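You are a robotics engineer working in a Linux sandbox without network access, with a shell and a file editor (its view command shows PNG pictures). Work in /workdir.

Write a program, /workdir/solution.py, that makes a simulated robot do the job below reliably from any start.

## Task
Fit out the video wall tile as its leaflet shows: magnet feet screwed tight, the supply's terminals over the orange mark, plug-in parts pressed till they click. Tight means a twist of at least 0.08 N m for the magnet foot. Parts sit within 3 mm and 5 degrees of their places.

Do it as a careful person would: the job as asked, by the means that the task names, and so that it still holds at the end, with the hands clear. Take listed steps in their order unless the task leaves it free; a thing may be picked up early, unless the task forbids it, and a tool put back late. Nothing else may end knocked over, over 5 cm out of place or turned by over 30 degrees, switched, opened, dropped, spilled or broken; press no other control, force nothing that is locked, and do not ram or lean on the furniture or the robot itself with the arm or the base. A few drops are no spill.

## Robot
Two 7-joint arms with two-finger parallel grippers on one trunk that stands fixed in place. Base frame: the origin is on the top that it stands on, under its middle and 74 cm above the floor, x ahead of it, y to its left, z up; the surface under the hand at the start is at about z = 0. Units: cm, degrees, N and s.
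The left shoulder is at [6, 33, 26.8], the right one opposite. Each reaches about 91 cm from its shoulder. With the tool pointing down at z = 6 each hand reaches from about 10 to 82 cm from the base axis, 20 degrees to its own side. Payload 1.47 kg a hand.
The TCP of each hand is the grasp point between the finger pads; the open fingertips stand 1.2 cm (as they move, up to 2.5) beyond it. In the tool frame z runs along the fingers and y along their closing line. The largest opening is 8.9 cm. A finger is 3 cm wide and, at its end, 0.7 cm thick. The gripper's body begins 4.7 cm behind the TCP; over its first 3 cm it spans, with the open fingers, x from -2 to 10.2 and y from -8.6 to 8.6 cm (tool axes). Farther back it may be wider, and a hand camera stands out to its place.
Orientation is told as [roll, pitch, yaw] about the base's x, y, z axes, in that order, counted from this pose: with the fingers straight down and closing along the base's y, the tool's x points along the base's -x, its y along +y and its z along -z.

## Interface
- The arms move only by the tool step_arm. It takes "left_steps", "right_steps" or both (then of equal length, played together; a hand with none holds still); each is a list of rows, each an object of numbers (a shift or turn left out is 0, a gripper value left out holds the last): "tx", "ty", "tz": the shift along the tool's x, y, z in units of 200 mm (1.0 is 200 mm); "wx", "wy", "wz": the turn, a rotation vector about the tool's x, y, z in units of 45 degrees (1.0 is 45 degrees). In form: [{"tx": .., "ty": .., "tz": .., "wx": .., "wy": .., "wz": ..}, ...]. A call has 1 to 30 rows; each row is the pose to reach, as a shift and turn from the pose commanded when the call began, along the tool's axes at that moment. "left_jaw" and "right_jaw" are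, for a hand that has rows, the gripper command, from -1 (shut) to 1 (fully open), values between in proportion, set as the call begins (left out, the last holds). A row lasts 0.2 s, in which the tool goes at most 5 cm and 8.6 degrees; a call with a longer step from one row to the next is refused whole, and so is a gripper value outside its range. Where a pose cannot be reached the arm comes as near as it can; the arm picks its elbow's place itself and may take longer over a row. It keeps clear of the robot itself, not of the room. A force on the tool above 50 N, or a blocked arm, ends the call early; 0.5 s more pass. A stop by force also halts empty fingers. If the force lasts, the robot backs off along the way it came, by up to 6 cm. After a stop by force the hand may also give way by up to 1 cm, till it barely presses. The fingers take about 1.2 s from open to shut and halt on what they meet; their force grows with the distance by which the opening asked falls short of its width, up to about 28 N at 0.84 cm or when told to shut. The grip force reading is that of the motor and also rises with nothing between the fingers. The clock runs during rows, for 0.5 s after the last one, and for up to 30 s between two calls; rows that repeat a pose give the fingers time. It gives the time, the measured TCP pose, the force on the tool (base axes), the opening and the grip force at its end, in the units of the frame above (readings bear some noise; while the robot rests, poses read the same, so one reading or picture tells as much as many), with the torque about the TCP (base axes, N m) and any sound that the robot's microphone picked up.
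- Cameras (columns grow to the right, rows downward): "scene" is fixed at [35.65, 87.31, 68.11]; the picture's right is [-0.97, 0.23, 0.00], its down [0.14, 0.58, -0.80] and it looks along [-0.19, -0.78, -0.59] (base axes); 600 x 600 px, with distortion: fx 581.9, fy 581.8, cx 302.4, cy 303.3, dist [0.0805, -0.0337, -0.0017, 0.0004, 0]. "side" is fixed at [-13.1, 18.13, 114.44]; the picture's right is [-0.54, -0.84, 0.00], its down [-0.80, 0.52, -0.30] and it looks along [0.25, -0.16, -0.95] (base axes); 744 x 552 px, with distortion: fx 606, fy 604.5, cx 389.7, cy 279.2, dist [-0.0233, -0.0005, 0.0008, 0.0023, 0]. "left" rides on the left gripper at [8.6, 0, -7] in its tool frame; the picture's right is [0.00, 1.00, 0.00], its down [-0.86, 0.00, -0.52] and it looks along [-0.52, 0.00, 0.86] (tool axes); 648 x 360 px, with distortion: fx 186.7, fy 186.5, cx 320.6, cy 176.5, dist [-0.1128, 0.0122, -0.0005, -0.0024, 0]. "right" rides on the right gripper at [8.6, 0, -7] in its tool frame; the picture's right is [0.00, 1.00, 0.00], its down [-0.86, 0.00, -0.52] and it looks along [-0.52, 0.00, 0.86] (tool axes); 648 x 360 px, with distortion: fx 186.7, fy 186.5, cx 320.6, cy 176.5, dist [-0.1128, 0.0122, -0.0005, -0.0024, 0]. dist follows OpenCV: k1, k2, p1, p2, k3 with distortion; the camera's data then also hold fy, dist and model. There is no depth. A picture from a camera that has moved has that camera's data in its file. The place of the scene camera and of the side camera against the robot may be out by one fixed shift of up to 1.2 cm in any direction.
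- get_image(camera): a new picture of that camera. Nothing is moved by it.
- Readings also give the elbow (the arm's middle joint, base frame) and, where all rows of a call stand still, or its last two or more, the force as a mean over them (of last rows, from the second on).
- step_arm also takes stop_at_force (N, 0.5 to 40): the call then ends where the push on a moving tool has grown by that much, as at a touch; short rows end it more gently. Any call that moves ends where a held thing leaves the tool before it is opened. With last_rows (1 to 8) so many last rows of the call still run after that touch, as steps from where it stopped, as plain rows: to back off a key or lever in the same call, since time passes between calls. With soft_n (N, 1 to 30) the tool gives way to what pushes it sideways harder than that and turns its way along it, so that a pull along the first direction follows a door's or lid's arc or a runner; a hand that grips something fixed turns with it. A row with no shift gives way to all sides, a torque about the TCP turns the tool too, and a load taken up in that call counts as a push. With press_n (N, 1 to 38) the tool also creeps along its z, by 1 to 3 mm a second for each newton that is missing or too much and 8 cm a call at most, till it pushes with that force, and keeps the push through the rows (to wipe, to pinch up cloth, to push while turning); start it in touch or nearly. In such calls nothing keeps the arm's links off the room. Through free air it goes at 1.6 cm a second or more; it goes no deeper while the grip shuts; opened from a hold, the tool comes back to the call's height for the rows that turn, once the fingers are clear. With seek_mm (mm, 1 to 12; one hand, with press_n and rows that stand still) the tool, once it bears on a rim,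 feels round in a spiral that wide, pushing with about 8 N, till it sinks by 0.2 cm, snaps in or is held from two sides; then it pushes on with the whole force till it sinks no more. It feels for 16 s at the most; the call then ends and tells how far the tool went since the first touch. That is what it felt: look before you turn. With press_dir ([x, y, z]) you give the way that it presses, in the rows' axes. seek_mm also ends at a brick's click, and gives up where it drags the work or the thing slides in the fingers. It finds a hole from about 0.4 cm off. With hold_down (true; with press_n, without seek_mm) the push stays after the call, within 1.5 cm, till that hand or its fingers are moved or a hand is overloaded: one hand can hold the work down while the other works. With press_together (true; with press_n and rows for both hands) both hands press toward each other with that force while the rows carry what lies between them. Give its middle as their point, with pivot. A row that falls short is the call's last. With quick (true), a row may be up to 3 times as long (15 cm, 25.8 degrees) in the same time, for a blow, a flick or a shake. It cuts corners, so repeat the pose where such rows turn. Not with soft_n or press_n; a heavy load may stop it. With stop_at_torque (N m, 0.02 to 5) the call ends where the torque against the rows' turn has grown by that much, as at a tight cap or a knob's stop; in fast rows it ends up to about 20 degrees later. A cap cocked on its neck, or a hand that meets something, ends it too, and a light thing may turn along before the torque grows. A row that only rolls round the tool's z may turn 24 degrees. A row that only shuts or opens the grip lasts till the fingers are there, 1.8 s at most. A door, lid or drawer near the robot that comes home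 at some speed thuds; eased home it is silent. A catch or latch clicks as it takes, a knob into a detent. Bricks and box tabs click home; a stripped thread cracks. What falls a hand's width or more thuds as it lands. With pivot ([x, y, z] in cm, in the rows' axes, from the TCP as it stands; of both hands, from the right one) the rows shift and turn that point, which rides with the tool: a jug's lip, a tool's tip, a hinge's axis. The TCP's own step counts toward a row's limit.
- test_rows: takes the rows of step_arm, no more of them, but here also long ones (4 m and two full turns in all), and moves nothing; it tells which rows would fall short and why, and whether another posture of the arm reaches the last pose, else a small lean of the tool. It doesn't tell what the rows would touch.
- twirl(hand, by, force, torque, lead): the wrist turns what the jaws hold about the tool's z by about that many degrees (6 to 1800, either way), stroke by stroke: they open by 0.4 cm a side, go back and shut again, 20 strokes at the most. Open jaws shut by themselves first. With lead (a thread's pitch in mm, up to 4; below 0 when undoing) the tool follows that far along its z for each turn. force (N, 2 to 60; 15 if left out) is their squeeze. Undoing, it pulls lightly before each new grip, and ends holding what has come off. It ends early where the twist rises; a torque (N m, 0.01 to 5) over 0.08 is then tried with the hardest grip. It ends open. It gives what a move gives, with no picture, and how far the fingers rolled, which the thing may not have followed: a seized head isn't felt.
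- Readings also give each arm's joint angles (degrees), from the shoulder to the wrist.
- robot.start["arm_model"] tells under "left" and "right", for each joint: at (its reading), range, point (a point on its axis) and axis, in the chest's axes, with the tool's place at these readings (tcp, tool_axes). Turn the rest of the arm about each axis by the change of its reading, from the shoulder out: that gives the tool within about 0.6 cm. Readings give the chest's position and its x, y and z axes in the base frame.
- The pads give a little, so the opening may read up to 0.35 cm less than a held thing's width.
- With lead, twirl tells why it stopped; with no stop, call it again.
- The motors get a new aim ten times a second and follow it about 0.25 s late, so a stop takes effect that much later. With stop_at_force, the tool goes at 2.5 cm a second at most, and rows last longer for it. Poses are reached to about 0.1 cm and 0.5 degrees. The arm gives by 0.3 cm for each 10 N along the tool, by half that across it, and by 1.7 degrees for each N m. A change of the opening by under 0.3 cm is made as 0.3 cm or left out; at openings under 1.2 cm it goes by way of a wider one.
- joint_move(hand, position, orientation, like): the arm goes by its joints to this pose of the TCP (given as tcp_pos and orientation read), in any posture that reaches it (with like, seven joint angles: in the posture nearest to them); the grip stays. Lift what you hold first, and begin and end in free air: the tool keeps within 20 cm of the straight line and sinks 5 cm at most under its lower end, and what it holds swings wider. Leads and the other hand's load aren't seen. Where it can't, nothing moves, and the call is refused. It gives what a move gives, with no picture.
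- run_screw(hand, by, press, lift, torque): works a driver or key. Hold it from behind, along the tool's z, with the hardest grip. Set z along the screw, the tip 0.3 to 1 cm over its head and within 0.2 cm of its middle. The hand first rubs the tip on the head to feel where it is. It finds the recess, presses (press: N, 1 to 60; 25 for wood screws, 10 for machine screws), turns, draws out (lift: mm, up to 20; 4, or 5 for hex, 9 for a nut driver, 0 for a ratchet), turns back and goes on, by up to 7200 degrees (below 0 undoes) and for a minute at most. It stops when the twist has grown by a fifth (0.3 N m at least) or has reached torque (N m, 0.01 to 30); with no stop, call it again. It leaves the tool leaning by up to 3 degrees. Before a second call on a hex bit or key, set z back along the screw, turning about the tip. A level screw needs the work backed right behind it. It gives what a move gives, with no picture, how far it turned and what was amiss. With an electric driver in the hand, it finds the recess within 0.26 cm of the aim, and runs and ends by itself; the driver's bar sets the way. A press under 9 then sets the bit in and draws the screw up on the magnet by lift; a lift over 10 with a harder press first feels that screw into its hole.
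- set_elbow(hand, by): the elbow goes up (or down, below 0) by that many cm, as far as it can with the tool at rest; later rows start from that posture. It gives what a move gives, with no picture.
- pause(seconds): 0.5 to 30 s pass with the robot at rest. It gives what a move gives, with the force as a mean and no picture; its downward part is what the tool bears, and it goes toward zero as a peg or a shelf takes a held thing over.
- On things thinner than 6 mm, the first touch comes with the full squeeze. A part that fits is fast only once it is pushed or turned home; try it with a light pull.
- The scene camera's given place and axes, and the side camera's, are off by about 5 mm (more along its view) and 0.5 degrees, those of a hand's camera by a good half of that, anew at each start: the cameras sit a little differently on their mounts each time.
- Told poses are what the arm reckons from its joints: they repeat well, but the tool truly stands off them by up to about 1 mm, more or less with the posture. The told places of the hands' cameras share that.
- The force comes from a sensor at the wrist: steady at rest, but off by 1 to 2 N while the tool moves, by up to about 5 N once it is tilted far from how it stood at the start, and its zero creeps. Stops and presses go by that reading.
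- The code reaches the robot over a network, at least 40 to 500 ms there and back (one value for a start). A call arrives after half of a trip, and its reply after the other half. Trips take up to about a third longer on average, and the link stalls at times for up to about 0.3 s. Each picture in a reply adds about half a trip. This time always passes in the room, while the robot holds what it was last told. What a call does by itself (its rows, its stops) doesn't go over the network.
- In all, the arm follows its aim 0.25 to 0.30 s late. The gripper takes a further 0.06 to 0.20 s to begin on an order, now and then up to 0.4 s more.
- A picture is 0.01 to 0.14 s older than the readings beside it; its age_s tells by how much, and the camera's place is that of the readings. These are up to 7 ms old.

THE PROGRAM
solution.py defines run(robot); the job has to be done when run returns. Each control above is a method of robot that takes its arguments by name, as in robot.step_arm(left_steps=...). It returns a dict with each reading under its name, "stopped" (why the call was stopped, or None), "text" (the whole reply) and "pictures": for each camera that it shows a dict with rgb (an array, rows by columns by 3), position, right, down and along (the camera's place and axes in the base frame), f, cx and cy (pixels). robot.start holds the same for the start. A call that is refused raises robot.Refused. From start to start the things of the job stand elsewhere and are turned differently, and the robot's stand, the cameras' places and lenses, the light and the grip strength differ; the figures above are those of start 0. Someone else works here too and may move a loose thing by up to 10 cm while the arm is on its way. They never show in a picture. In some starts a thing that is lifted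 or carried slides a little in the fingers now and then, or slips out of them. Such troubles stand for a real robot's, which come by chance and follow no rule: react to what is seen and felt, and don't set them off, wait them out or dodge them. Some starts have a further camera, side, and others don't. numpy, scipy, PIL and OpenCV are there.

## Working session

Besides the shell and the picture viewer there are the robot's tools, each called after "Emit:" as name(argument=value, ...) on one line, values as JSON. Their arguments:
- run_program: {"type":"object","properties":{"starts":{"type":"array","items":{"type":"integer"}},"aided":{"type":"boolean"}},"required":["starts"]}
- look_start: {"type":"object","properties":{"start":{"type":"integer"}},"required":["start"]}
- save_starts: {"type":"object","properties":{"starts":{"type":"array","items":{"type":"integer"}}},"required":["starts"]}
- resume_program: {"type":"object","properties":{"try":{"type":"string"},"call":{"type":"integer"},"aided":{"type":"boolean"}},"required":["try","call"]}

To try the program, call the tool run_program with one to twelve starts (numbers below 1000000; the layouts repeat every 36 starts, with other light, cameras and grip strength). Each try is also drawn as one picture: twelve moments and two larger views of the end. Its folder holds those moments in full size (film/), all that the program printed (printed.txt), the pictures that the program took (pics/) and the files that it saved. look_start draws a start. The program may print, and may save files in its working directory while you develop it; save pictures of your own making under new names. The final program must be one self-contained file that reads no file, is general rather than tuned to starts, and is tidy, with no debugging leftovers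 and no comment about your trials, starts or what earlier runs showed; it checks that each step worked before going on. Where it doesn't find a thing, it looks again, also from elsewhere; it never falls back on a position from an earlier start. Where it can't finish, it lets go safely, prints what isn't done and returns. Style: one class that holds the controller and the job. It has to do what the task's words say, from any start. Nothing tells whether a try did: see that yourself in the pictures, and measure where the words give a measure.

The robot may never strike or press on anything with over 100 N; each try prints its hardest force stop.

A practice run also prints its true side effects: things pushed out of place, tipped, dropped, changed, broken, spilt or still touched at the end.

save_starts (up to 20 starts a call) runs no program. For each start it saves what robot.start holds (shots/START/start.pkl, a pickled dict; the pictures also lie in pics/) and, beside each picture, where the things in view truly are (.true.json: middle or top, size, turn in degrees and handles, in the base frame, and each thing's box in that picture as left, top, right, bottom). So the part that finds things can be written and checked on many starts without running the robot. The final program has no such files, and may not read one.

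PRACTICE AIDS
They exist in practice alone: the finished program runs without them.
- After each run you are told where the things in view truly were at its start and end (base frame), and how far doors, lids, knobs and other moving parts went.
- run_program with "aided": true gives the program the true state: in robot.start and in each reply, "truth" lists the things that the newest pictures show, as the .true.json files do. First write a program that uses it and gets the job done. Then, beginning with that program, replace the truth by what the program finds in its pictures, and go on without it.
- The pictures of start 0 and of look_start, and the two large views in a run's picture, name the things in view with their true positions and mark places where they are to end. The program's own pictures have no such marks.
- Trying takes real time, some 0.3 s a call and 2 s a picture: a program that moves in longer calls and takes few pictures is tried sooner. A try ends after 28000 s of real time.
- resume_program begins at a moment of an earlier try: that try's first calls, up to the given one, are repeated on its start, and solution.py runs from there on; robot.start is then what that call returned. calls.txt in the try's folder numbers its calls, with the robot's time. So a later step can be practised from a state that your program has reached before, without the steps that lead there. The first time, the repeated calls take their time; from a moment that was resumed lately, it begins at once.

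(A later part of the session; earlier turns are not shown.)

```bash
cd /workdir && cat src/f_motion.py src/g_look.py
```

```text
    # ------------------------------------------------------------------ kinematics

    def read_arm(self, hand):
        """The arm's joint axes and spheres, turned back to zero joint angles."""
        model = self.state["arm_model"][hand]
        frame = pose(self.state["chest position"], np.array(self.state["chest axes"]).T)
        directions, points = [], []
        for axis, point, angle in zip(model["axis"], model["point"], model["at"]):
            directions.append(frame[:3, :3] @ unit(axis))
            points.append(carry(frame, point))
            frame = frame @ pose(point) @ pose(turn=rot(axis, -angle)) @ pose(-np.array(point))
        tool = frame @ pose(model["tcp"], Rotation.from_matrix(np.array(model["tool_axes"]).T).as_matrix())
        mirror = np.array([1, 1 if hand == "right" else -1, 1])
        balls = np.array([(*(points[0] + centre * mirror), radius, link) for link, first, last, radius in LINKS
                          for centre in np.linspace(first, last, 2 + int(np.linalg.norm(np.subtract(first, last)) / 6))])
        cross = np.array([np.cross(np.eye(3), axis) for axis in directions])
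        return Record(axes=np.array(directions), points=np.array(points), tool=tool, cross=cross,
                      limits=np.array(model["range"]), balls=balls[:, :4], links=balls[:, 4].astype(int))

    def link_frames(self, hand, joints):
        arm = self.arms[hand]
        angles = np.radians(np.atleast_2d(joints))[..., None, None]
        steps = np.zeros(angles.shape[:2] + (4, 4))
        steps[..., :3, :3] = np.eye(3) + np.sin(angles) * arm.cross + (1 - np.cos(angles)) * (arm.cross @ arm.cross)
        steps[..., :3, 3] = arm.points - (steps[..., :3, :3] @ arm.points[..., None])[..., 0]
        steps[..., 3, 3] = 1
        frames = np.tile(np.eye(4), (len(steps), 8, 1, 1))
        for joint in range(7):
            frames[:, joint + 1] = frames[:, joint] @ steps[:, joint]
        return frames

    def forward(self, hand, joints):
        return self.link_frames(hand, joints)[:, 7] @ self.arms[hand].tool

    def inverse(self, hand, goals, joints, swivel=1.0):
        """Joint angles for tool poses, from seeds; also tells which were reached within the joints' ranges."""
        arm = self.arms[hand]
        goals = np.broadcast_to(goals, (len(joints), 4, 4))
        joints, missed = np.array(joints, float), np.ones(len(joints))
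        mobility = np.array([1, 1, swivel, 1, 1, 1, 1])
        busy = np.arange(len(joints))
        for _ in range(30):
            frames = self.link_frames(hand, joints[busy])
            tool = frames[:, 7] @ arm.tool
            turn = goals[busy, :3, :3] @ tool[:, :3, :3].transpose(0, 2, 1)
            error = np.c_[(goals[busy, :3, 3] - tool[:, :3, 3]) / 30, Rotation.from_matrix(turn).as_rotvec()]
            missed[busy] = np.linalg.norm(error, axis=1)
            direction = (frames[:, :7, :3, :3] @ arm.axes[..., None])[..., 0]
            point = (frames[:, :7, :3, :3] @ arm.points[..., None])[..., 0] + frames[:, :7, :3, 3]
            lever = np.cross(direction, tool[:, None, :3, 3] - point) / 30
            jacobian = np.concatenate([lever, direction], 2) * mobility[:, None]
            error *= np.minimum(1, 0.6 / np.maximum(missed[busy], 1e-9))[:, None]
            square = jacobian.transpose(0, 2, 1) @ jacobian + 0.002 * np.eye(6)
            joints[busy] += np.degrees((jacobian @ np.linalg.solve(square, error[..., None]))[..., 0]) * mobility
            joints[busy, :6] = np.clip(joints[busy, :6], arm.limits[:6, 0] + 4, arm.limits[:6, 1] - 4)
            busy = busy[missed[busy] > 1e-3]
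            if not len(busy):
                break
        joints[:, 6] = (joints[:, 6] + 180) % 360 - 180
        return joints, (missed < 3e-3) & (np.abs(joints[:, 6]) < arm.limits[6, 1] - 12)

    def postures(self, hand, goals):
        """Elbow-up joint angles for tool poses, and which are in reach. Near the arm's own foot the wrist flips over."""
        arm, goals = self.arms[hand], np.reshape(goals, (-1, 4, 4))
        sense = np.sign(arm.axes[0, 2])

        def solve(seeds, targets):
            rolled = self.forward(hand, seeds)[:, :3, :3].transpose(0, 2, 1) @ targets[:, :3, :3]
            seeds[:, 6] = sense * heading((rolled[:, 0, 0] + rolled[:, 1, 1], rolled[:, 1, 0] - rolled[:, 0, 1]))
            found, reached = self.inverse(hand, targets, seeds, 0.12)
            return found, np.where(reached, self.strain(found), np.inf)

        wrist = goals[:, :3, 3] - 24.7 * goals[:, :3, 2] - arm.points[0]
        bearing, reach, still = sense * heading(wrist.T), np.hypot(wrist[:, 0], wrist[:, 1]), np.zeros(len(goals))
        joints, strain = solve(np.c_[bearing, np.interp(reach, (20, 70), (-45, 50)), still,
                                     np.interp(reach, (20, 70), (165, 60)), still, still + 65, still], goals)
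        for swivel in (50, 70, 92):
            near = np.flatnonzero((reach < 26) & (strain > 2))
            if len(near):
                seeds = np.tile([1.1 * swivel, -20, -swivel, 158, 145, -33, 0], (len(near), 1))
                seeds[:, 0] += bearing[near]
                flipped, other = solve(seeds, goals[near])
                better = other < strain[near]
                joints[near[better]], strain[near[better]] = flipped[better], other[better]
        return joints, np.isfinite(strain)

    def home_postures(self, hand):
        """Where an arm waits: high and out to its own side, or turned to the back to leave all the room."""
        arm = self.arms[hand]
        homes = self.postures(hand, [pose(arm.points[0] + (reach, 0, 12), rot("z", 180) @ DOWN) for reach in (34, 42)])[0]
        homes[:, 0] = np.sign(arm.axes[0, 2] * arm.points[0, 1]) * np.array([60, 167])
        return homes

    def strain(self, joints):
        """How awkward postures are: near a joint's end, stretched out, or with a straight or flipped wrist."""
        joints = np.abs(np.atleast_2d(joints))
        return (np.maximum(joints[:, 6] - 125, 0) / 35 + np.maximum(joints[:, 3] - 160, 0) / 10
                + np.maximum(55 - joints[:, 3], 0) / 20 + np.maximum(30 - joints[:, 5], 0) / 15
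                + joints[:, 2] / 90 + np.clip(joints[:, 4] - 90, 0, 40) / 40 + np.maximum(joints[:, 4] - 150, 0) / 15)

    def failures_near(self, hand, joints):
        """For each posture, how often a step has failed in one like it."""
        return sum(np.abs(joints - failed).max(-1) < 9 for failed in self.failed[hand])

    # ------------------------------------------------------------------ clearance

    def hand_spheres(self, hand, width=None):
        """Spheres in the tool frame of the gripper at an opening, or else of it as it is and of what it holds."""
        balls = [finger_spheres(self.width(hand) if width is None else width), HAND_BODY + (0, 0, 0, 0.4)]
        part = self.held[hand] if width is None else None
        if part is not None:
            own = part.kind.balls
            balls.append(np.c_[carry(part.in_hand, own[:, :3]), own[:, 3]])
        return np.vstack(balls)

    def arm_spheres(self, hand, joints, width=None):
        """Centres, radii and link numbers of all spheres of an arm; the hand counts as link 7."""
        arm, own = self.arms[hand], self.hand_spheres(hand, width)
        points = np.vstack([arm.balls[:, :3], carry(arm.tool, own[:, :3])])
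        links = np.r_[arm.links, [7] * len(own)]
        frames = self.link_frames(hand, joints)[:, links]
        centres = (frames[..., :3, :3] @ points[..., None])[..., 0] + frames[..., :3, 3]
        return centres, np.r_[arm.balls[:, 3], own[:, 3]], links

    def arm_clearance(self, hand, joints, other, width=None):
        """Gap between an arm and the other one."""
        centres, radii, links = self.arm_spheres(hand, joints, width)
        return sphere_gaps(centres[:, links >= 2], radii[links >= 2], *self.arm_spheres(OTHER[hand], other)[:2])

    def robot_clearance(self, hand, joints, width=None, other=None):
        """Gap between an arm and itself, the trunk and the other arm (at its present or at given joint angles)."""
        centres, radii, links = self.arm_spheres(hand, joints, width)
        moving, outer, inner = links >= 2, links >= 5, links <= 2
        return np.minimum.reduce([
            self.arm_clearance(hand, joints, self.joints(OTHER[hand]) if other is None else other, width),
            sphere_gaps(centres[:, moving], radii[moving], TRUNK[:, :3], TRUNK[:, 3]),
            sphere_gaps(centres[:, outer], radii[outer], centres[:, inner], radii[inner])])

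    def best_clearance(self, hand, joints, width):
        """Gap between an arm and the robot once the other arm has made way."""
        return self.robot_clearance(hand, joints, width, self.homes[OTHER[hand]][1])

    def room_clearance(self, hand, joints, blocks, width=None):
        centres, radii, links = self.arm_spheres(hand, joints, width)
        moving = links >= 3
        return (box_distances(centres[:, moving], blocks) - (radii + (links < 7))[moving]).min(axis=1)

    def clearance(self, hand, joints, blocks, width=None, other=None):
        return np.minimum(self.room_clearance(hand, joints, blocks, width),
                          self.robot_clearance(hand, joints, width, other))

    def room(self):
        """The wall behind the leaflet, the leaflet and the neighbour's work."""
        if self.tile is None:
            return [block(np.eye(4), (42, -200, 0), (200, 200, 27)), block(np.eye(4), (62, -200, 0), (200, 200, 200))]
        return [block(self.tile, (36.3, -200, 0), (200, 200, 200)),
                block(self.leaflet @ LEAFLET_LEAN, (-0.2, -21.3, 0), (1, 21.3, 30.8)),
                block(self.leaflet, (10, -17, 0), (20, 17, 17)), block(self.tile, (-10.9, 45.8, 0), (0, 57, 1.2)),
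                block(self.tile, (-8, 49.5, 0), (8.5, 57, 3.5)), block(self.tile, (-25, 57.5, 0), (40, 200, 13)),
                block(self.tile, (14, 57.5, 0), (40, 200, 27))]

    def obstacles(self):
        """What a travelling arm keeps away from."""
        blocks = self.room() + [block(np.eye(4), (-200, -200, -50), (200, 200, 3))]
        return blocks + ([] if self.tile is None else [block(self.tile, (-13.5, -13.5, 0), (13.5, 13.5, 5.5))])

    # ------------------------------------------------------------------ moving

    def joints(self, hand):
        return np.array(self.state[hand + "_joint angles"], float)

    def tool(self, hand):
        turn = Rotation.from_euler("xyz", self.state[hand + "_orientation"], degrees=True).as_matrix()
        return pose(self.state[hand + "_tcp_pos"], turn @ DOWN)

    def width(self, hand):
        return float(self.state[hand + "_width"])

    def force(self, hand):
        return np.array(self.state[hand + "_wrist_force"], float)

    def call(self, name, **arguments):
        self.state = getattr(self.robot, name)(**arguments)
        self.sounds += str(self.state.get("heard", ""))
        for hand, part in self.held.items():
            if part and (self.width(hand) < 0.6 * part.width - 0.1
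                         or f"({hand} hand): the held thing left" in (self.state["stopped"] or "")):
                self.held[hand] = None
                self.lose(part, self.tool(hand)[:3, 3])
                raise Setback("it slipped out of the fingers")
        return self.state

    def rows(self, hand, goal, speed, turn_speed=7.5):
        """Rows of a straight move from the measured pose; speeds are per row."""
        step = inv(self.tool(hand)) @ goal
        shift, turn = step[:3, 3], Rotation.from_matrix(step[:3, :3]).as_rotvec(degrees=True)
        count = int(np.clip(np.ceil(max(np.linalg.norm(shift) / speed, np.linalg.norm(turn) / turn_speed)), 1, 28))
        values = np.r_[shift / 20, turn / 45]
        return [dict(zip(("tx", "ty", "tz", "wx", "wy", "wz"), map(float, values * row / count)))
                for row in range(1, count + 1)]

    def glide(self, hand, goal, speed=3.0, opening=None, **options):
        """A straight move; tells whether the tool arrived."""
        options[hand + "_steps"] = self.rows(hand, goal, speed)
        if opening is not None:
            options[hand + "_jaw"] = float(np.clip(2 * opening / OPEN - 1, -1, 1))
        stopped = self.call("step_arm", **options)["stopped"]
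        distance, angle = gap(self.tool(hand), goal)
        return not stopped and distance < 0.3 and angle < 2

    def can_glide(self, hand, *goals):
        steps = [self.rows(hand, goal, np.inf, np.inf)[-1] for goal in goals]
        return "fall short" not in self.robot.test_rows(**{hand + "_steps": steps})["text"]

    def set_jaws(self, hand, opening):
        self.call("step_arm", **{hand + "_steps": [{}], hand + "_jaw": float(np.clip(2 * opening / OPEN - 1, -1, 1))})

    def route(self, hand, goal, spread):
        """Postures to pass through on straight lines in joint space, or None."""
        start, blocks = self.joints(hand), self.obstacles()
        ends = self.clearance(hand, np.array([start, goal]), blocks)

        def clear(first, second):
            line = np.linspace(first, second, 3 + int(np.abs((second - first) * (1, 1, .5, .7, .4, .4, .2)).max() / 2.5))
            line = line[1:-1]
            tools = self.forward(hand, np.vstack([line, start, goal]))
            away = [np.linalg.norm(tools[:-2, :3, 3] - end[:3, 3], axis=1) for end in tools[-2:]]
            need = np.minimum.reduce([np.full(len(line), 2.2), ends[0] - 0.5 + 0.15 * away[0],
                                      ends[1] - 0.5 + 0.15 * away[1]])
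            return (all((self.clearance(hand, line[first_row::4], blocks) >= need[first_row::4]).all()
                        for first_row in range(min(4, len(line)))) and (tools[:-2, 2, 2] < 0.3).all())

        if clear(start, goal):
            return [goal]
        raised = [pose((0, 0, up)) @ tool for tool in self.forward(hand, np.array([start, goal])) for up in (6, 14)]
        lifted, reached = self.inverse(hand, np.array(raised), np.repeat([start, goal], 2, axis=0))
        share = self.random.uniform(-0.15, 1.15, (300 * spread, 1))
        extra = start + share * (goal - start) + self.random.normal(size=(len(share), 7)) * (22, 18, 6, 18, 12, 16, 50) * spread
        limits = self.arms[hand].limits
        nodes = np.vstack([lifted[reached], self.homes[hand], np.clip(extra, limits[:, 0] + 12, limits[:, 1] - 8)])
        nodes = nodes[self.clearance(hand, nodes, blocks) > 2.2][:60 * spread]
        nodes = np.vstack([start, goal, nodes])
        length = np.linalg.norm((nodes[:, None] - nodes) * (1, 1, 1, 1, .6, .6, .3), axis=2) + 25
        if self.held[hand]:
            length += 6 * np.maximum(self.forward(hand, nodes)[:, 2, 3] - 15, 0)
        checked = set()
        for _ in range(400 * spread):
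            cost, before = csgraph.dijkstra(length, indices=0, return_predecessors=True)
            if cost[1] > 1e4:
                break
            path = [1]
            while path[-1]:
                path.append(before[path[-1]])
            for leg in zip(path[1:], path):
                if leg not in checked and not clear(*nodes[list(leg)]):
                    length[leg] = length[leg[::-1]] = 1e5
                    break
                checked.add(leg)
            else:
                return list(nodes[path[-2::-1]])
        return None

    def hop(self, hand, first, second, goal=None, retries=2):
        """Goes by the joints: in halves where the tool would swing wide, and in short stretches with a part in hand."""
        line = self.forward(hand, np.linspace(first, second, 9))
        places, middle = line[:, :3, 3], (first + second) / 2
        swing = np.linalg.norm(places - np.linspace(places[0], places[-1], 9), axis=1).max()
        long = np.linalg.norm(places[-1] - places[0]) > 14 or np.abs(second - first).max() > 70
        if swing < 12 and places[:, 2].min() > places[[0, -1], 2].min() - 3 and not (long and self.held[hand]):
            goal = line[-1] if goal is None else goal
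            angles = Rotation.from_matrix(goal[:3, :3] @ DOWN).as_euler("xyz", degrees=True)
            try:
                reply = self.call("joint_move", hand=hand, position=goal[:3, 3].tolist(), orientation=angles.tolist(),
                                  like=second.tolist())
                return not reply["stopped"] and gap(self.tool(hand), goal)[0] < 1
            except self.robot.Refused:
                self.note("refused", hand, goal[:3, 3], second, retries)
                retries -= 1
        return (retries >= 0 and self.hop(hand, first, middle, None, retries)
                and self.hop(hand, middle, second, goal, retries))

    def travel(self, hand, joints, goal=None):
        """Takes an arm to a posture through free air; tells whether it got there."""
        path = self.route(hand, joints, 1) or self.route(hand, joints, 2)
        if path and all(self.hop(hand, self.joints(hand), node, goal if node is path[-1] else None) for node in path):
            return True
        self.note("no travel", hand, bool(path), joints)
        self.failed[hand].append(joints)
        return False

    def waits_at(self, hand):
        """The home posture that an arm is in, if any."""
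        return [home for home in self.homes[hand] if np.abs(self.joints(hand) - home).max() < 10]

    def go(self, hand, joints, goal=None):
        """Travels once the other arm has made way."""
        other = OTHER[hand]
        lower = self.inverse(hand, self.forward(hand, joints) @ inv(HOVER), [joints])[0]
        homes = self.waits_at(other) + list(self.homes[other])
        home = max(homes, key=lambda home: min(self.arm_clearance(hand, np.vstack([joints, lower]), home).min(), 5))
        return (np.abs(self.joints(other) - home).max() < 10 or self.travel(other, home)) and self.travel(hand, joints, goal)

    # ------------------------------------------------------------------ looking

    def read_camera(self, hand):
        picture = self.robot.get_image(camera=hand)["pictures"][hand]
        optics = dict(focal=np.array([picture["f"], picture["fy"]]), centre=np.array([picture["cx"], picture["cy"]]),
                      lens=picture["dist"], size=np.array(picture["rgb"].shape[1::-1]))
        return Record(optics=optics, mount=MOUNT, gain=np.ones(3), frames=[], table=[])

    def viewpoint(self, hand, joints, other, tool=None):
        """A hand camera's place and what hides things from it, with the arms in the given postures."""
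        tool, width = (self.forward(hand, joints)[0], OPEN) if tool is None else (tool, self.width(hand))
        own, own_radii, links = self.arm_spheres(hand, joints, OPEN)
        far, far_radii, far_links = self.arm_spheres(OTHER[hand], other, OPEN)
        beyond_fingers = (far_links < 7) | (far_radii > 2.2)
        balls = np.vstack([np.c_[own[0], own_radii][links < 6], np.c_[far[0], far_radii][beyond_fingers], TRUNK])
        screens = [(gripper_shape(width), tool),
                   (gripper_shape(self.width(OTHER[hand])), self.forward(OTHER[hand], other)[0])]
        if self.leaflet is not None:
            screens.append((LEAFLET, self.leaflet @ LEAFLET_LEAN))
        return Record(hand=hand, tool=tool, camera=tool @ self.cameras[hand].mount, screens=screens, balls=balls,
                      **self.cameras[hand].optics)

    def take_picture(self, hand):
        self.call("pause", seconds=0.5)
        return self.robot.get_image(camera=hand)["pictures"][hand]["rgb"]

    def see(self, hand):
        rgb = cv2.GaussianBlur(np.float32(self.take_picture(hand)), (0, 0), 0.5)
        if self.width(hand) > OPEN - 0.05 and len(self.cameras[hand].frames) < 8:
            self.calibrate(hand, rgb)
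        view = self.viewpoint(hand, self.joints(hand), self.joints(OTHER[hand]), self.tool(hand))
        view.tones = self.develop(hand, rgb)
        return view

    def develop(self, hand, rgb):
        """A picture's tones, exposed so that the table has its usual brightness."""
        rgb = rgb * np.float32(self.cameras[hand].gain)
        some = rgb[10:290:4, 80:570:4].reshape(-1, 3)
        table = some[is_table(tone(some))]
        return tone(rgb * (sum(PALETTE["table"]) / np.percentile(table.sum(1), 60) if len(table) > 400 else 1))

    def calibrate(self, hand, rgb):
        """Takes a camera's colour balance from the table and its seat on the hand from the open fingers."""
        camera = self.cameras[hand]
        camera.frames.append(rgb)
        middle = rgb[20:190:3, 150:500:3].reshape(-1, 3)
        camera.table += list(middle[is_table(tone(middle))])
        if len(camera.table) > 200:
            camera.gain = PALETTE["table"] / np.median(camera.table, axis=0)
        view = self.viewpoint(hand, self.joints(hand), self.joints(OTHER[hand]), np.eye(4))
        view.camera, view.screens, view.balls = MOUNT, [], np.zeros((0, 4))
        view.tones = tone(np.mean(camera.frames, axis=0) * camera.gain)
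        pads, support = align(OPEN_PADS, np.eye(4), [view], (0.3, 0.3, 0.3, 0, 0, 0),
                              reaches=(12, 8, 5, 3, 2, 1.5))
        if support > 0.7:
            camera.mount = inv(pads) @ MOUNT

    def look_at(self, point, distance, hands=HANDS, unlike=()):
        """A picture of a point from as steeply above as can be; with unlike, from another side than those views."""
        point, options = np.array(point, float), []
        back = pose(-carry(MOUNT, distance * unit((0, -0.36, 1))))
        tools = np.array([pose(point, rot("z", yaw) @ rot("x", roll) @ rot("y", -lean) @ DOWN) @ back
                          for yaw in range(0, 360, 30)
                          for lean, roll in ((-8, 0), (10, 0), (28, 0), (-28, 0), (0, 25), (0, -25))])
        sights = unit((tools @ MOUNT)[:, :3, 3] - point)
        slant = np.degrees(np.arccos(sights[:, 2])) / 15
        for view in unlike:
            apart = np.degrees(np.arccos(np.clip(sights @ unit(view.camera[:3, 3] - point), -1, 1)))
            slant += np.maximum(35 - apart, 0) / 5
        for hand in hands:
            joints, reached = self.postures(hand, tools)
            room = np.minimum(self.room_clearance(hand, joints, self.obstacles(), OPEN),
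                              self.best_clearance(hand, joints, OPEN))
            cost = slant + self.strain(joints) + np.abs(joints - self.joints(hand)).max(1) / 150
            cost += 4 * self.failures_near(hand, joints) + np.maximum(3 - room, 0)
            cost += (not self.waits_at(OTHER[hand])) + (self.arm_clearance(hand, joints, self.homes[OTHER[hand]][0]) < 6)
            options += [(cost[index], hand, joints[index]) for index in np.flatnonzero(reached & (room > 1.5))]
        around = point + [(0, 0, 0), (1.5, 0, 0), (-1.5, 0, 0), (0, 1.5, 0), (0, -1.5, 0)]
        for _, hand, joints in sorted(options, key=lambda option: option[0])[:25]:
            if visible(self.viewpoint(hand, joints, self.homes[OTHER[hand]][1]), around).all() and self.go(hand, joints):
                if self.width(hand) < OPEN - 0.05:
                    self.set_jaws(hand, OPEN)
                return self.see(hand)
        return None
```

```bash
cd /workdir && cat src/h_find.py src/i_plan.py
```

```text
    # ------------------------------------------------------------------ finding things

    def find_tile(self):
        """Finds the tile from high up, then measures it and the leaflet from near."""
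        for spot in ((32, -15), (32, -40), (32, 10), (32, -65), (32, 35), (50, -15), (15, -15)):
            view = self.look_at((*spot, 0), 44)
            for find in search(scan(view, [], spot, 90), TILE_REST, 0.45)[:2] if view else []:
                near = self.look_at(carry(find.place, (-4, 0, 2)), 30) or view
                place, support = align(TILE, find.place, [near], (1, 1, 0, 0, 0, 6), reaches=(8, 6, 4, 3, 2, 1.5))
                if support > 0.45:
                    face, support = align(LEAFLET, place @ pose((15.9, 0, 0)) @ LEAFLET_LEAN, [near, view],
                                          (1.5, 1.5, 0, 0, 0, 2), reaches=(12, 8, 5, 3, 2))
                    self.tile, self.leaflet = place, face @ inv(LEAFLET_LEAN)
                    return
        raise Setback("the tile is not to be found")

    def fixed_things(self):
        return [Record(body=TILE, place=self.tile), Record(body=FIXTURE, place=self.tile),
                Record(body=LEAFLET_STAND, place=self.leaflet)] + self.fitted

    def ground_things(self):
        return self.fixed_things() + self.holders

    def on_bench(self, points):
        """Which points lie over this job's part of the table."""
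        local = carry(inv(self.tile), points)
        return ((points[:, 0] > -4.8) & (local[:, 0] < 36) & (local[:, 1] > -56) & (local[:, 1] < 52)
                & (np.abs(local[:, :2]).max(1) > 12.5))

    def near_tile(self, points):
        return np.abs(carry(inv(self.tile), points)[..., :2]).max(-1) < 16

    def lose(self, part, point):
        """Notes that a part is to be looked for under a point, lying any way up."""
        part.place, part.like = flat(*point[:2], 2.4 * self.near_tile(point), 0) @ part.rest.pose, 2
        self.loose.append(part)
        self.upset.append(part.kind.name)

    def rests_of(self, *kinds):
        return [rest for made in kinds for rest in made.rests + made.fallen * (made.name in self.upset)]

    def detect(self, looks, size, rests, known, least, within=None):
        """The things in squares of some views. What explains most of a picture is believed first."""
        finds, believed = [], []
        for view, centre in looks:
            patch = scan(view, known, centre, size, within or self.on_bench)
            finds += [find for rest in rests for find in search(patch, rest, min(least, 0.42))]
        for find in sorted(finds, key=lambda find: -find.gain):
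            ray = middle(find) + np.outer(np.arange(-2, 3, 0.4), unit(find.view.camera[:3, 3] - middle(find)))
            if (box_distances(ray, blocks_of(believed)).min() > 0.3
                    and all(np.linalg.norm(middle(find) - middle(thing)) > 1.5 for thing in believed)):
                find.place = align(find.body, find.place, [find.view], (0.4, 0.4, 0, 0, 0, 8), reaches=(3, 2, 1.5))[0]
                find.like = likeness(find.view, find.body, find.place, known)
                if find.like > least:
                    believed.append(find)
        return believed

    def detect_parts(self, looks, size, sought=None):
        """The parts in some views. For one that has fallen, the tile is searched too and less likeness will do."""
        known = self.ground_things()
        finds = self.detect(looks, size, self.rests_of(*PARTS), known, 0.56)
        if sought and sought.name in self.upset:
            others = known + [find for find in finds if find.kind is not sought]
            faint = self.detect(looks, size, self.rests_of(sought), others, 0.33,
                                lambda points: self.on_bench(points) | self.near_tile(points))
            finds += [find for find in faint if box_distances(middle(find), blocks_of(finds)) > 1]
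        return finds

    def survey(self, spots, sought=None):
        """Looks at spots given in the tile's frame and notes all that lies about."""
        points = [carry(self.tile, (*spot, 0)) for spot in spots]
        looks = [(view, point) for point in points for view in [self.look_at(point, 30)] if view]
        self.holders = max(self.detect(looks, 44, self.rests_of(*HOLDERS), self.fixed_things(), 0.65), self.holders, key=len)
        self.loose = self.detect_parts(looks, 44, sought)

    def examine(self, thing):
        """Finds a part anew in near views, and how it rests."""
        first = self.look_at(middle(thing), 19) or self.look_at(middle(thing), 28)
        if first is None:
            thing.like -= 0.3
            raise Setback("no camera gets a view of it")
        finds = [find for find in self.detect_parts([(first, middle(thing))], 30, thing.kind)
                 if np.linalg.norm((middle(find) - middle(thing))[:2]) < 13]
        thing.like = likeness(first, thing.body, thing.place, self.ground_things()) - 0.15
        part = min([thing] + [find for find in finds if find.kind is thing.kind],
                   key=lambda find: np.linalg.norm(middle(find) - middle(thing)) - 30 * find.like)
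        finds = [part] + [find for find in finds if box_distances(middle(find), blocks_of([part])) > 0.3]
        self.loose = [find for find in finds if find is not part] + [
            old for old in self.loose if old is not thing and box_distances(middle(old), blocks_of(finds)) > 0.7]
        views = [first]
        for _ in range(2):
            view = self.look_at(middle(part), 17, [first.hand], views) or self.look_at(middle(part), 20, unlike=views)
            views += [view] if view else []
            fit = self.measure(part, views)
            if fit.score > 1.35 and not fit.tilted or fit.score < 0.7:
                break
        if fit.score < 1:
            raise Setback("it is not where it was thought to be")
        part.rest, part.body, part.place, part.tilted = fit.rest, fit.rest.body, fit.place, fit.tilted
        part.like = 0.75 - 0.02 * self.setbacks
        self.loose.append(part)
        return part

    def measure(self, part, views):
        """Tries each way that a part may rest against some views; gives the one that fits best."""
        known = self.ground_things() + [thing for thing in self.loose if thing is not part]

        def tried(rest, place, freedom, tilted=False):
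            place, support = align(rest.body, place, views, freedom, place[:3, :3] if tilted else np.eye(3),
                                   (7, 5, 3, 2, 1.5) if tilted else (5, 3, 2, 1.5))
            looks = np.mean([likeness(view, rest.body, place, known) for view in views])
            points = carry(place, rest.body.points)
            on_table = abs(points[:, 2].min()) < 0.05
            borne = points[:, 2].min() > -0.3 and box_distances(points - (0, 0, 0.45), blocks_of(known)).min() < 0
            return Record(rest=rest, place=place, tilted=tilted,
                          score=support + looks - 0.06 * tilted - 0.3 * (not (borne or on_table and not tilted)))

        sight = views[0].camera[:3, 3] - middle(part)
        lowest = carry(part.place, part.body.corners)[:, 2].min()
        places = [pose(sight * (height - lowest) / sight[2]) @ part.place for height in np.arange(0, lowest + 3, 0.3)]
        likeliest = max(places, key=lambda place: likeness(views[-1], part.body, place, known))
        trials = [tried(rest, place @ inv(part.rest.pose) @ flat(0, 0, 0, yaw) @ rest.pose,
                        (0.4, 0.4, rise, 0, 0, 12 if rest.period else 0))
                  for place, rise in ((places[0], 0), (likeliest, 0.3)) for rest in self.rests_of(part.kind)
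                  for yaw in range(0, rest.period or 1, 90 if rest is part.rest or part.rest.period else 30)]
        best = max(trials, key=lambda trial: trial.score)
        trials += [tried(best.rest, best.place @ pose(shift * X), (0.4, 0.4, 0.1, 0, 0, 5))
                   for shift in (-1.6, -0.8, 0.8, 1.6) if part.body.radius > 3.5]
        trials.sort(key=lambda trial: -trial.score)
        leans = [np.eye(3)] + [rot(axis, angle) for axis in "xy" for angle in (-35, -17, 17, 35)]
        freedom = (0.4, 0.4, 0.4, 10, 10, 0 if len(part.kind.turns) > 2 else 10)
        for level in trials[:1 if trials[0].score > 1.45 else 3]:
            centre = pose(carry(level.place, level.rest.body.middle), (level.place @ inv(level.rest.pose))[:3, :3])
            for lean in leans[:1 if trials[0].score > 1.45 else None]:
                place = centre @ pose(turn=lean) @ inv(centre) @ level.place
                sunk = min(carry(place, level.rest.body.corners)[:, 2].min(), 0)
                trial = tried(level.rest, pose(-sight * sunk / sight[2]) @ place, freedom, True)
                trials += [trial] if gap(trial.place, level.place)[1] > 4 else []
        best = max(trials, key=lambda trial: trial.score)
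        self.note("measured", [best.rest is r for r in self.rests_of(part.kind)].index(True), carry(best.place, best.rest.body.middle), np.sort([t.score for t in trials])[::-1][:3], "TILTED" * best.tilted, np.degrees(np.arccos(best.place[2, 2].clip(-1, 1))))
        return best

    # ------------------------------------------------------------------ planning

    def surroundings(self, point, without=None):
        """The blocks that a hand at work near a point has to keep off."""
        things = self.ground_things() + [thing for thing in self.loose if thing is not without]
        return self.room() + [item for item in blocks_of(things) if box_distances(point, [item]) < 16]

    def approaches(self, part, place, choices, hands=HANDS, besides=()):
        """The ways to come down on a part at a place with some grasps, the best first. besides: things yet to come."""
        pairs = [(grasp, turn @ grasp.pose) for grasp in choices for turn in part.kind.turns]
        pairs = [pair for pair in pairs if (place @ pair[1])[2, 2] < -0.65]
        if not pairs:
            return []
        tools, widths = place @ np.array([pair[1] for pair in pairs]), np.array([pair[0].width for pair in pairs])
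        blocks, ways = self.surroundings(place[:3, 3], part) + blocks_of(besides), []
        gaps = np.zeros((len(tools), 1 + len(PLAY)))
        for width, (column, play) in itertools.product(set(widths), enumerate((0,) + PLAY)):
            balls, chosen = self.hand_spheres(None, width + play), widths == width
            centres = balls[:, :3] @ tools[chosen, :3, :3].transpose(0, 2, 1) + tools[chosen, None, :3, 3]
            room = np.minimum(box_distances(centres, blocks), centres[..., 2] + 0.7) - balls[:, 3]
            gaps[chosen, column] = np.where((centres[..., 2] - balls[:, 3]).min(1) > 0, room.min(1), -1)
        worth = np.minimum(np.minimum(gaps[:, :1], gaps[:, 1:]), 0.3 * np.array(PLAY))
        free = np.flatnonzero(worth.max(1) > -0.02)
        for hand in hands if len(free) else ():
            low, reached = self.postures(hand, tools[free])
            high, also = self.inverse(hand, tools[free] @ HOVER, low)
            room = np.min([(self.best_clearance(hand, joints, 4), self.room_clearance(hand, joints, self.room(), 4))
                           for joints in (low, high)], axis=(0, 1))
            cost = (np.maximum(self.strain(low), self.strain(high)) + np.maximum(2.5 - room, 0)
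                    + 6 * (0.45 - worth[free].max(1)) + np.degrees(np.arccos(-tools[free, 2, 2].clip(-1, 1))) / 15
                    + 4 * self.failures_near(hand, high))
            for row in np.flatnonzero(reached & also & (room > 0.3) & (np.abs(high - low).max(1) < 35)):
                grasp, turned = pairs[free[row]]
                ways.append(Record(hand=hand, grasp=grasp, pose=turned, joints=high[row], cost=cost[row] + grasp.cost,
                                   opening=grasp.width + PLAY[worth[free[row]].argmax()]))
        return sorted(ways, key=lambda way: way.cost)

    def plan(self, part, aside=False):
        """How to take a part up, and the seat it then goes to or the place where it is laid down first; or None."""
        def meant_to(*uses):
            return [grasp for grasp in part.kind.grasps if grasp.use in uses]

        def straight(place):
            plans = [Record(way=way, seat=seat, fit=fit, relay=None, cost=way.cost + fit.cost)
                     for way in self.approaches(part, place, meant_to("fit", "give"))[:60] for seat, fit in fits
                     if (fit.grasp is way.grasp and fit.hand == way.hand
                         or way.grasp.use == "give" and fit.hand != way.hand and not fit.grasp.cost)]
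            return min(plans, key=lambda plan: plan.cost, default=Record(cost=np.inf))

        fits = list({(id(seat), way.hand, id(way.grasp)): (seat, way) for seat in self.free_seats(part.kind) for way in
                     self.approaches(part, self.tile @ seat, meant_to("fit"))[::-1]}.values())
        best, least = straight(part.place), min((fit.cost for _, fit in fits), default=0)
        best.cost += np.inf if aside else 8 * part.tilted
        takes = self.approaches(part, part.place, meant_to("move", "give")) if best.cost > least + 4 else []
        for place in self.free_places(part) if takes else ():
            later = straight(place).cost
            puts = self.approaches(part, place, meant_to("move", "give")) if later < least + 3 else []
            for put in puts:
                way = next((way for way in takes if way.hand == put.hand and way.grasp is put.grasp), None)
                if way and way.cost + put.cost + later + 2 < best.cost:
                    best = Record(way=way, relay=place, cost=way.cost + put.cost + later + 2)
            if best.cost < takes[0].cost + least + 4:
                break
        return best if np.isfinite(best.cost) else None

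    def free_places(self, part):
        """Poses on the open table where a part may be laid down as it rests now, the handiest first."""
        points = np.array([(x, y, 0.0) for x in range(6, 62, 2) for y in range(-60, 50, 2)])
        turns = [flat(0, 0, 0, yaw) @ part.rest.pose for yaw in range(0, part.rest.period or 1, 45)]
        points = points[self.on_bench(points)]
        outlines = points[:, None, None] + np.array([carry(turn, part.kind.balls[:, :3]) for turn in turns]) * (1, 1, 0)
        things = self.ground_things() + [thing for thing in self.loose if thing is not part]
        reaches = np.array([np.linalg.norm(outlines - arm.points[0] * (1, 1, 0), axis=-1) for arm in self.arms.values()])
        room = np.minimum.reduce([box_distances(outlines + (0, 0, 0.3), self.room() + blocks_of(things)), reaches.min(0) - 10,
                                  np.linalg.norm(outlines, axis=-1) - 7]).min(-1) - part.kind.balls[0, 3]
        cost = np.where(room > 1, np.abs(reaches.mean(-1) - 42).sum(0) / 10 - np.minimum(room, 5), np.inf)
        for _ in range(8):
            best = cost.min(1).argmin()
            for turn in np.argsort(cost[best]):
                if np.isfinite(cost[best, turn]):
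                    yield pose(points[best]) @ turns[turn]
            cost[np.linalg.norm(points - points[best], axis=1) < 8] = np.inf

    def meeting(self, giver, fit):
        """Postures in which one hand holds its part out and the other can take it as it is to be fitted."""
        part, taker = self.held[giver], OTHER[giver]
        takes = [part.in_hand @ turn @ fit.grasp.pose for turn in part.kind.turns]
        across = min(abs(take[1, 1]) for take in takes) + 0.05
        takes = [take for take in takes if abs(take[1, 1]) < across]
        toward = 90 if giver == "right" else -90
        turns = [rot("z", toward + yaw) @ rot("y", -lean) @ DOWN @ rot("z", spin)
                 for yaw in range(-60, 61, 20) for lean in (30, 45, 60, 75, 90) for spin in range(0, 360, 90)]
        points = np.array(list(itertools.product((18, 24, 30, 38, 46), range(-24, 25, 8), (9, 12, 15))))
        over_tile = np.clip(17 - np.abs(carry(inv(self.tile), points)[:, :2]).max(1), 0, 4) / 3
        extras = over_tile + np.abs(points[:, 1]) / 40 + points[:, 2] / 4
        pairs = [(pose(point, turn) @ pose(-part.in_hand[:3, 3]), take, extra) for turn in turns for take in takes
                 if (turn @ take[:3, 2])[2] < 0.1 for point, extra in zip(points, extras)]
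        pairs = [pairs[index] for index in self.random.permutation(len(pairs))[:1500]]
        gives, takes, cost = (np.array(values) for values in zip(*pairs))
        giving, reached = self.postures(giver, gives)
        taking, also = self.postures(taker, gives @ takes @ STAND_OFF[0])
        closed, near = self.inverse(taker, gives @ takes, taking)
        kept = np.flatnonzero(reached & also & near & (np.abs(closed - taking).max(1) < 25))
        width, blocks = fit.grasp.width + PLAY[0], self.obstacles()
        room = np.minimum.reduce([self.room_clearance(giver, giving[kept], blocks),
                                  self.clearance(taker, taking[kept], blocks, width, giving[kept]),
                                  self.robot_clearance(giver, giving[kept], None, taking[kept]),
                                  self.room_clearance(taker, closed[kept], blocks, width)])
        cost = (cost[kept] + self.strain(giving[kept]) + self.strain(taking[kept]) + self.strain(closed[kept])
                + np.maximum(3 - room, 0) + np.where(room > 1, 0, np.inf))
        return [Record(give=gives[kept[row]], take=takes[kept[row]], giving=giving[kept[row]], taking=taking[kept[row]],
                       cost=cost[row]) for row in np.argsort(cost)[:6] if np.isfinite(cost[row])]
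```

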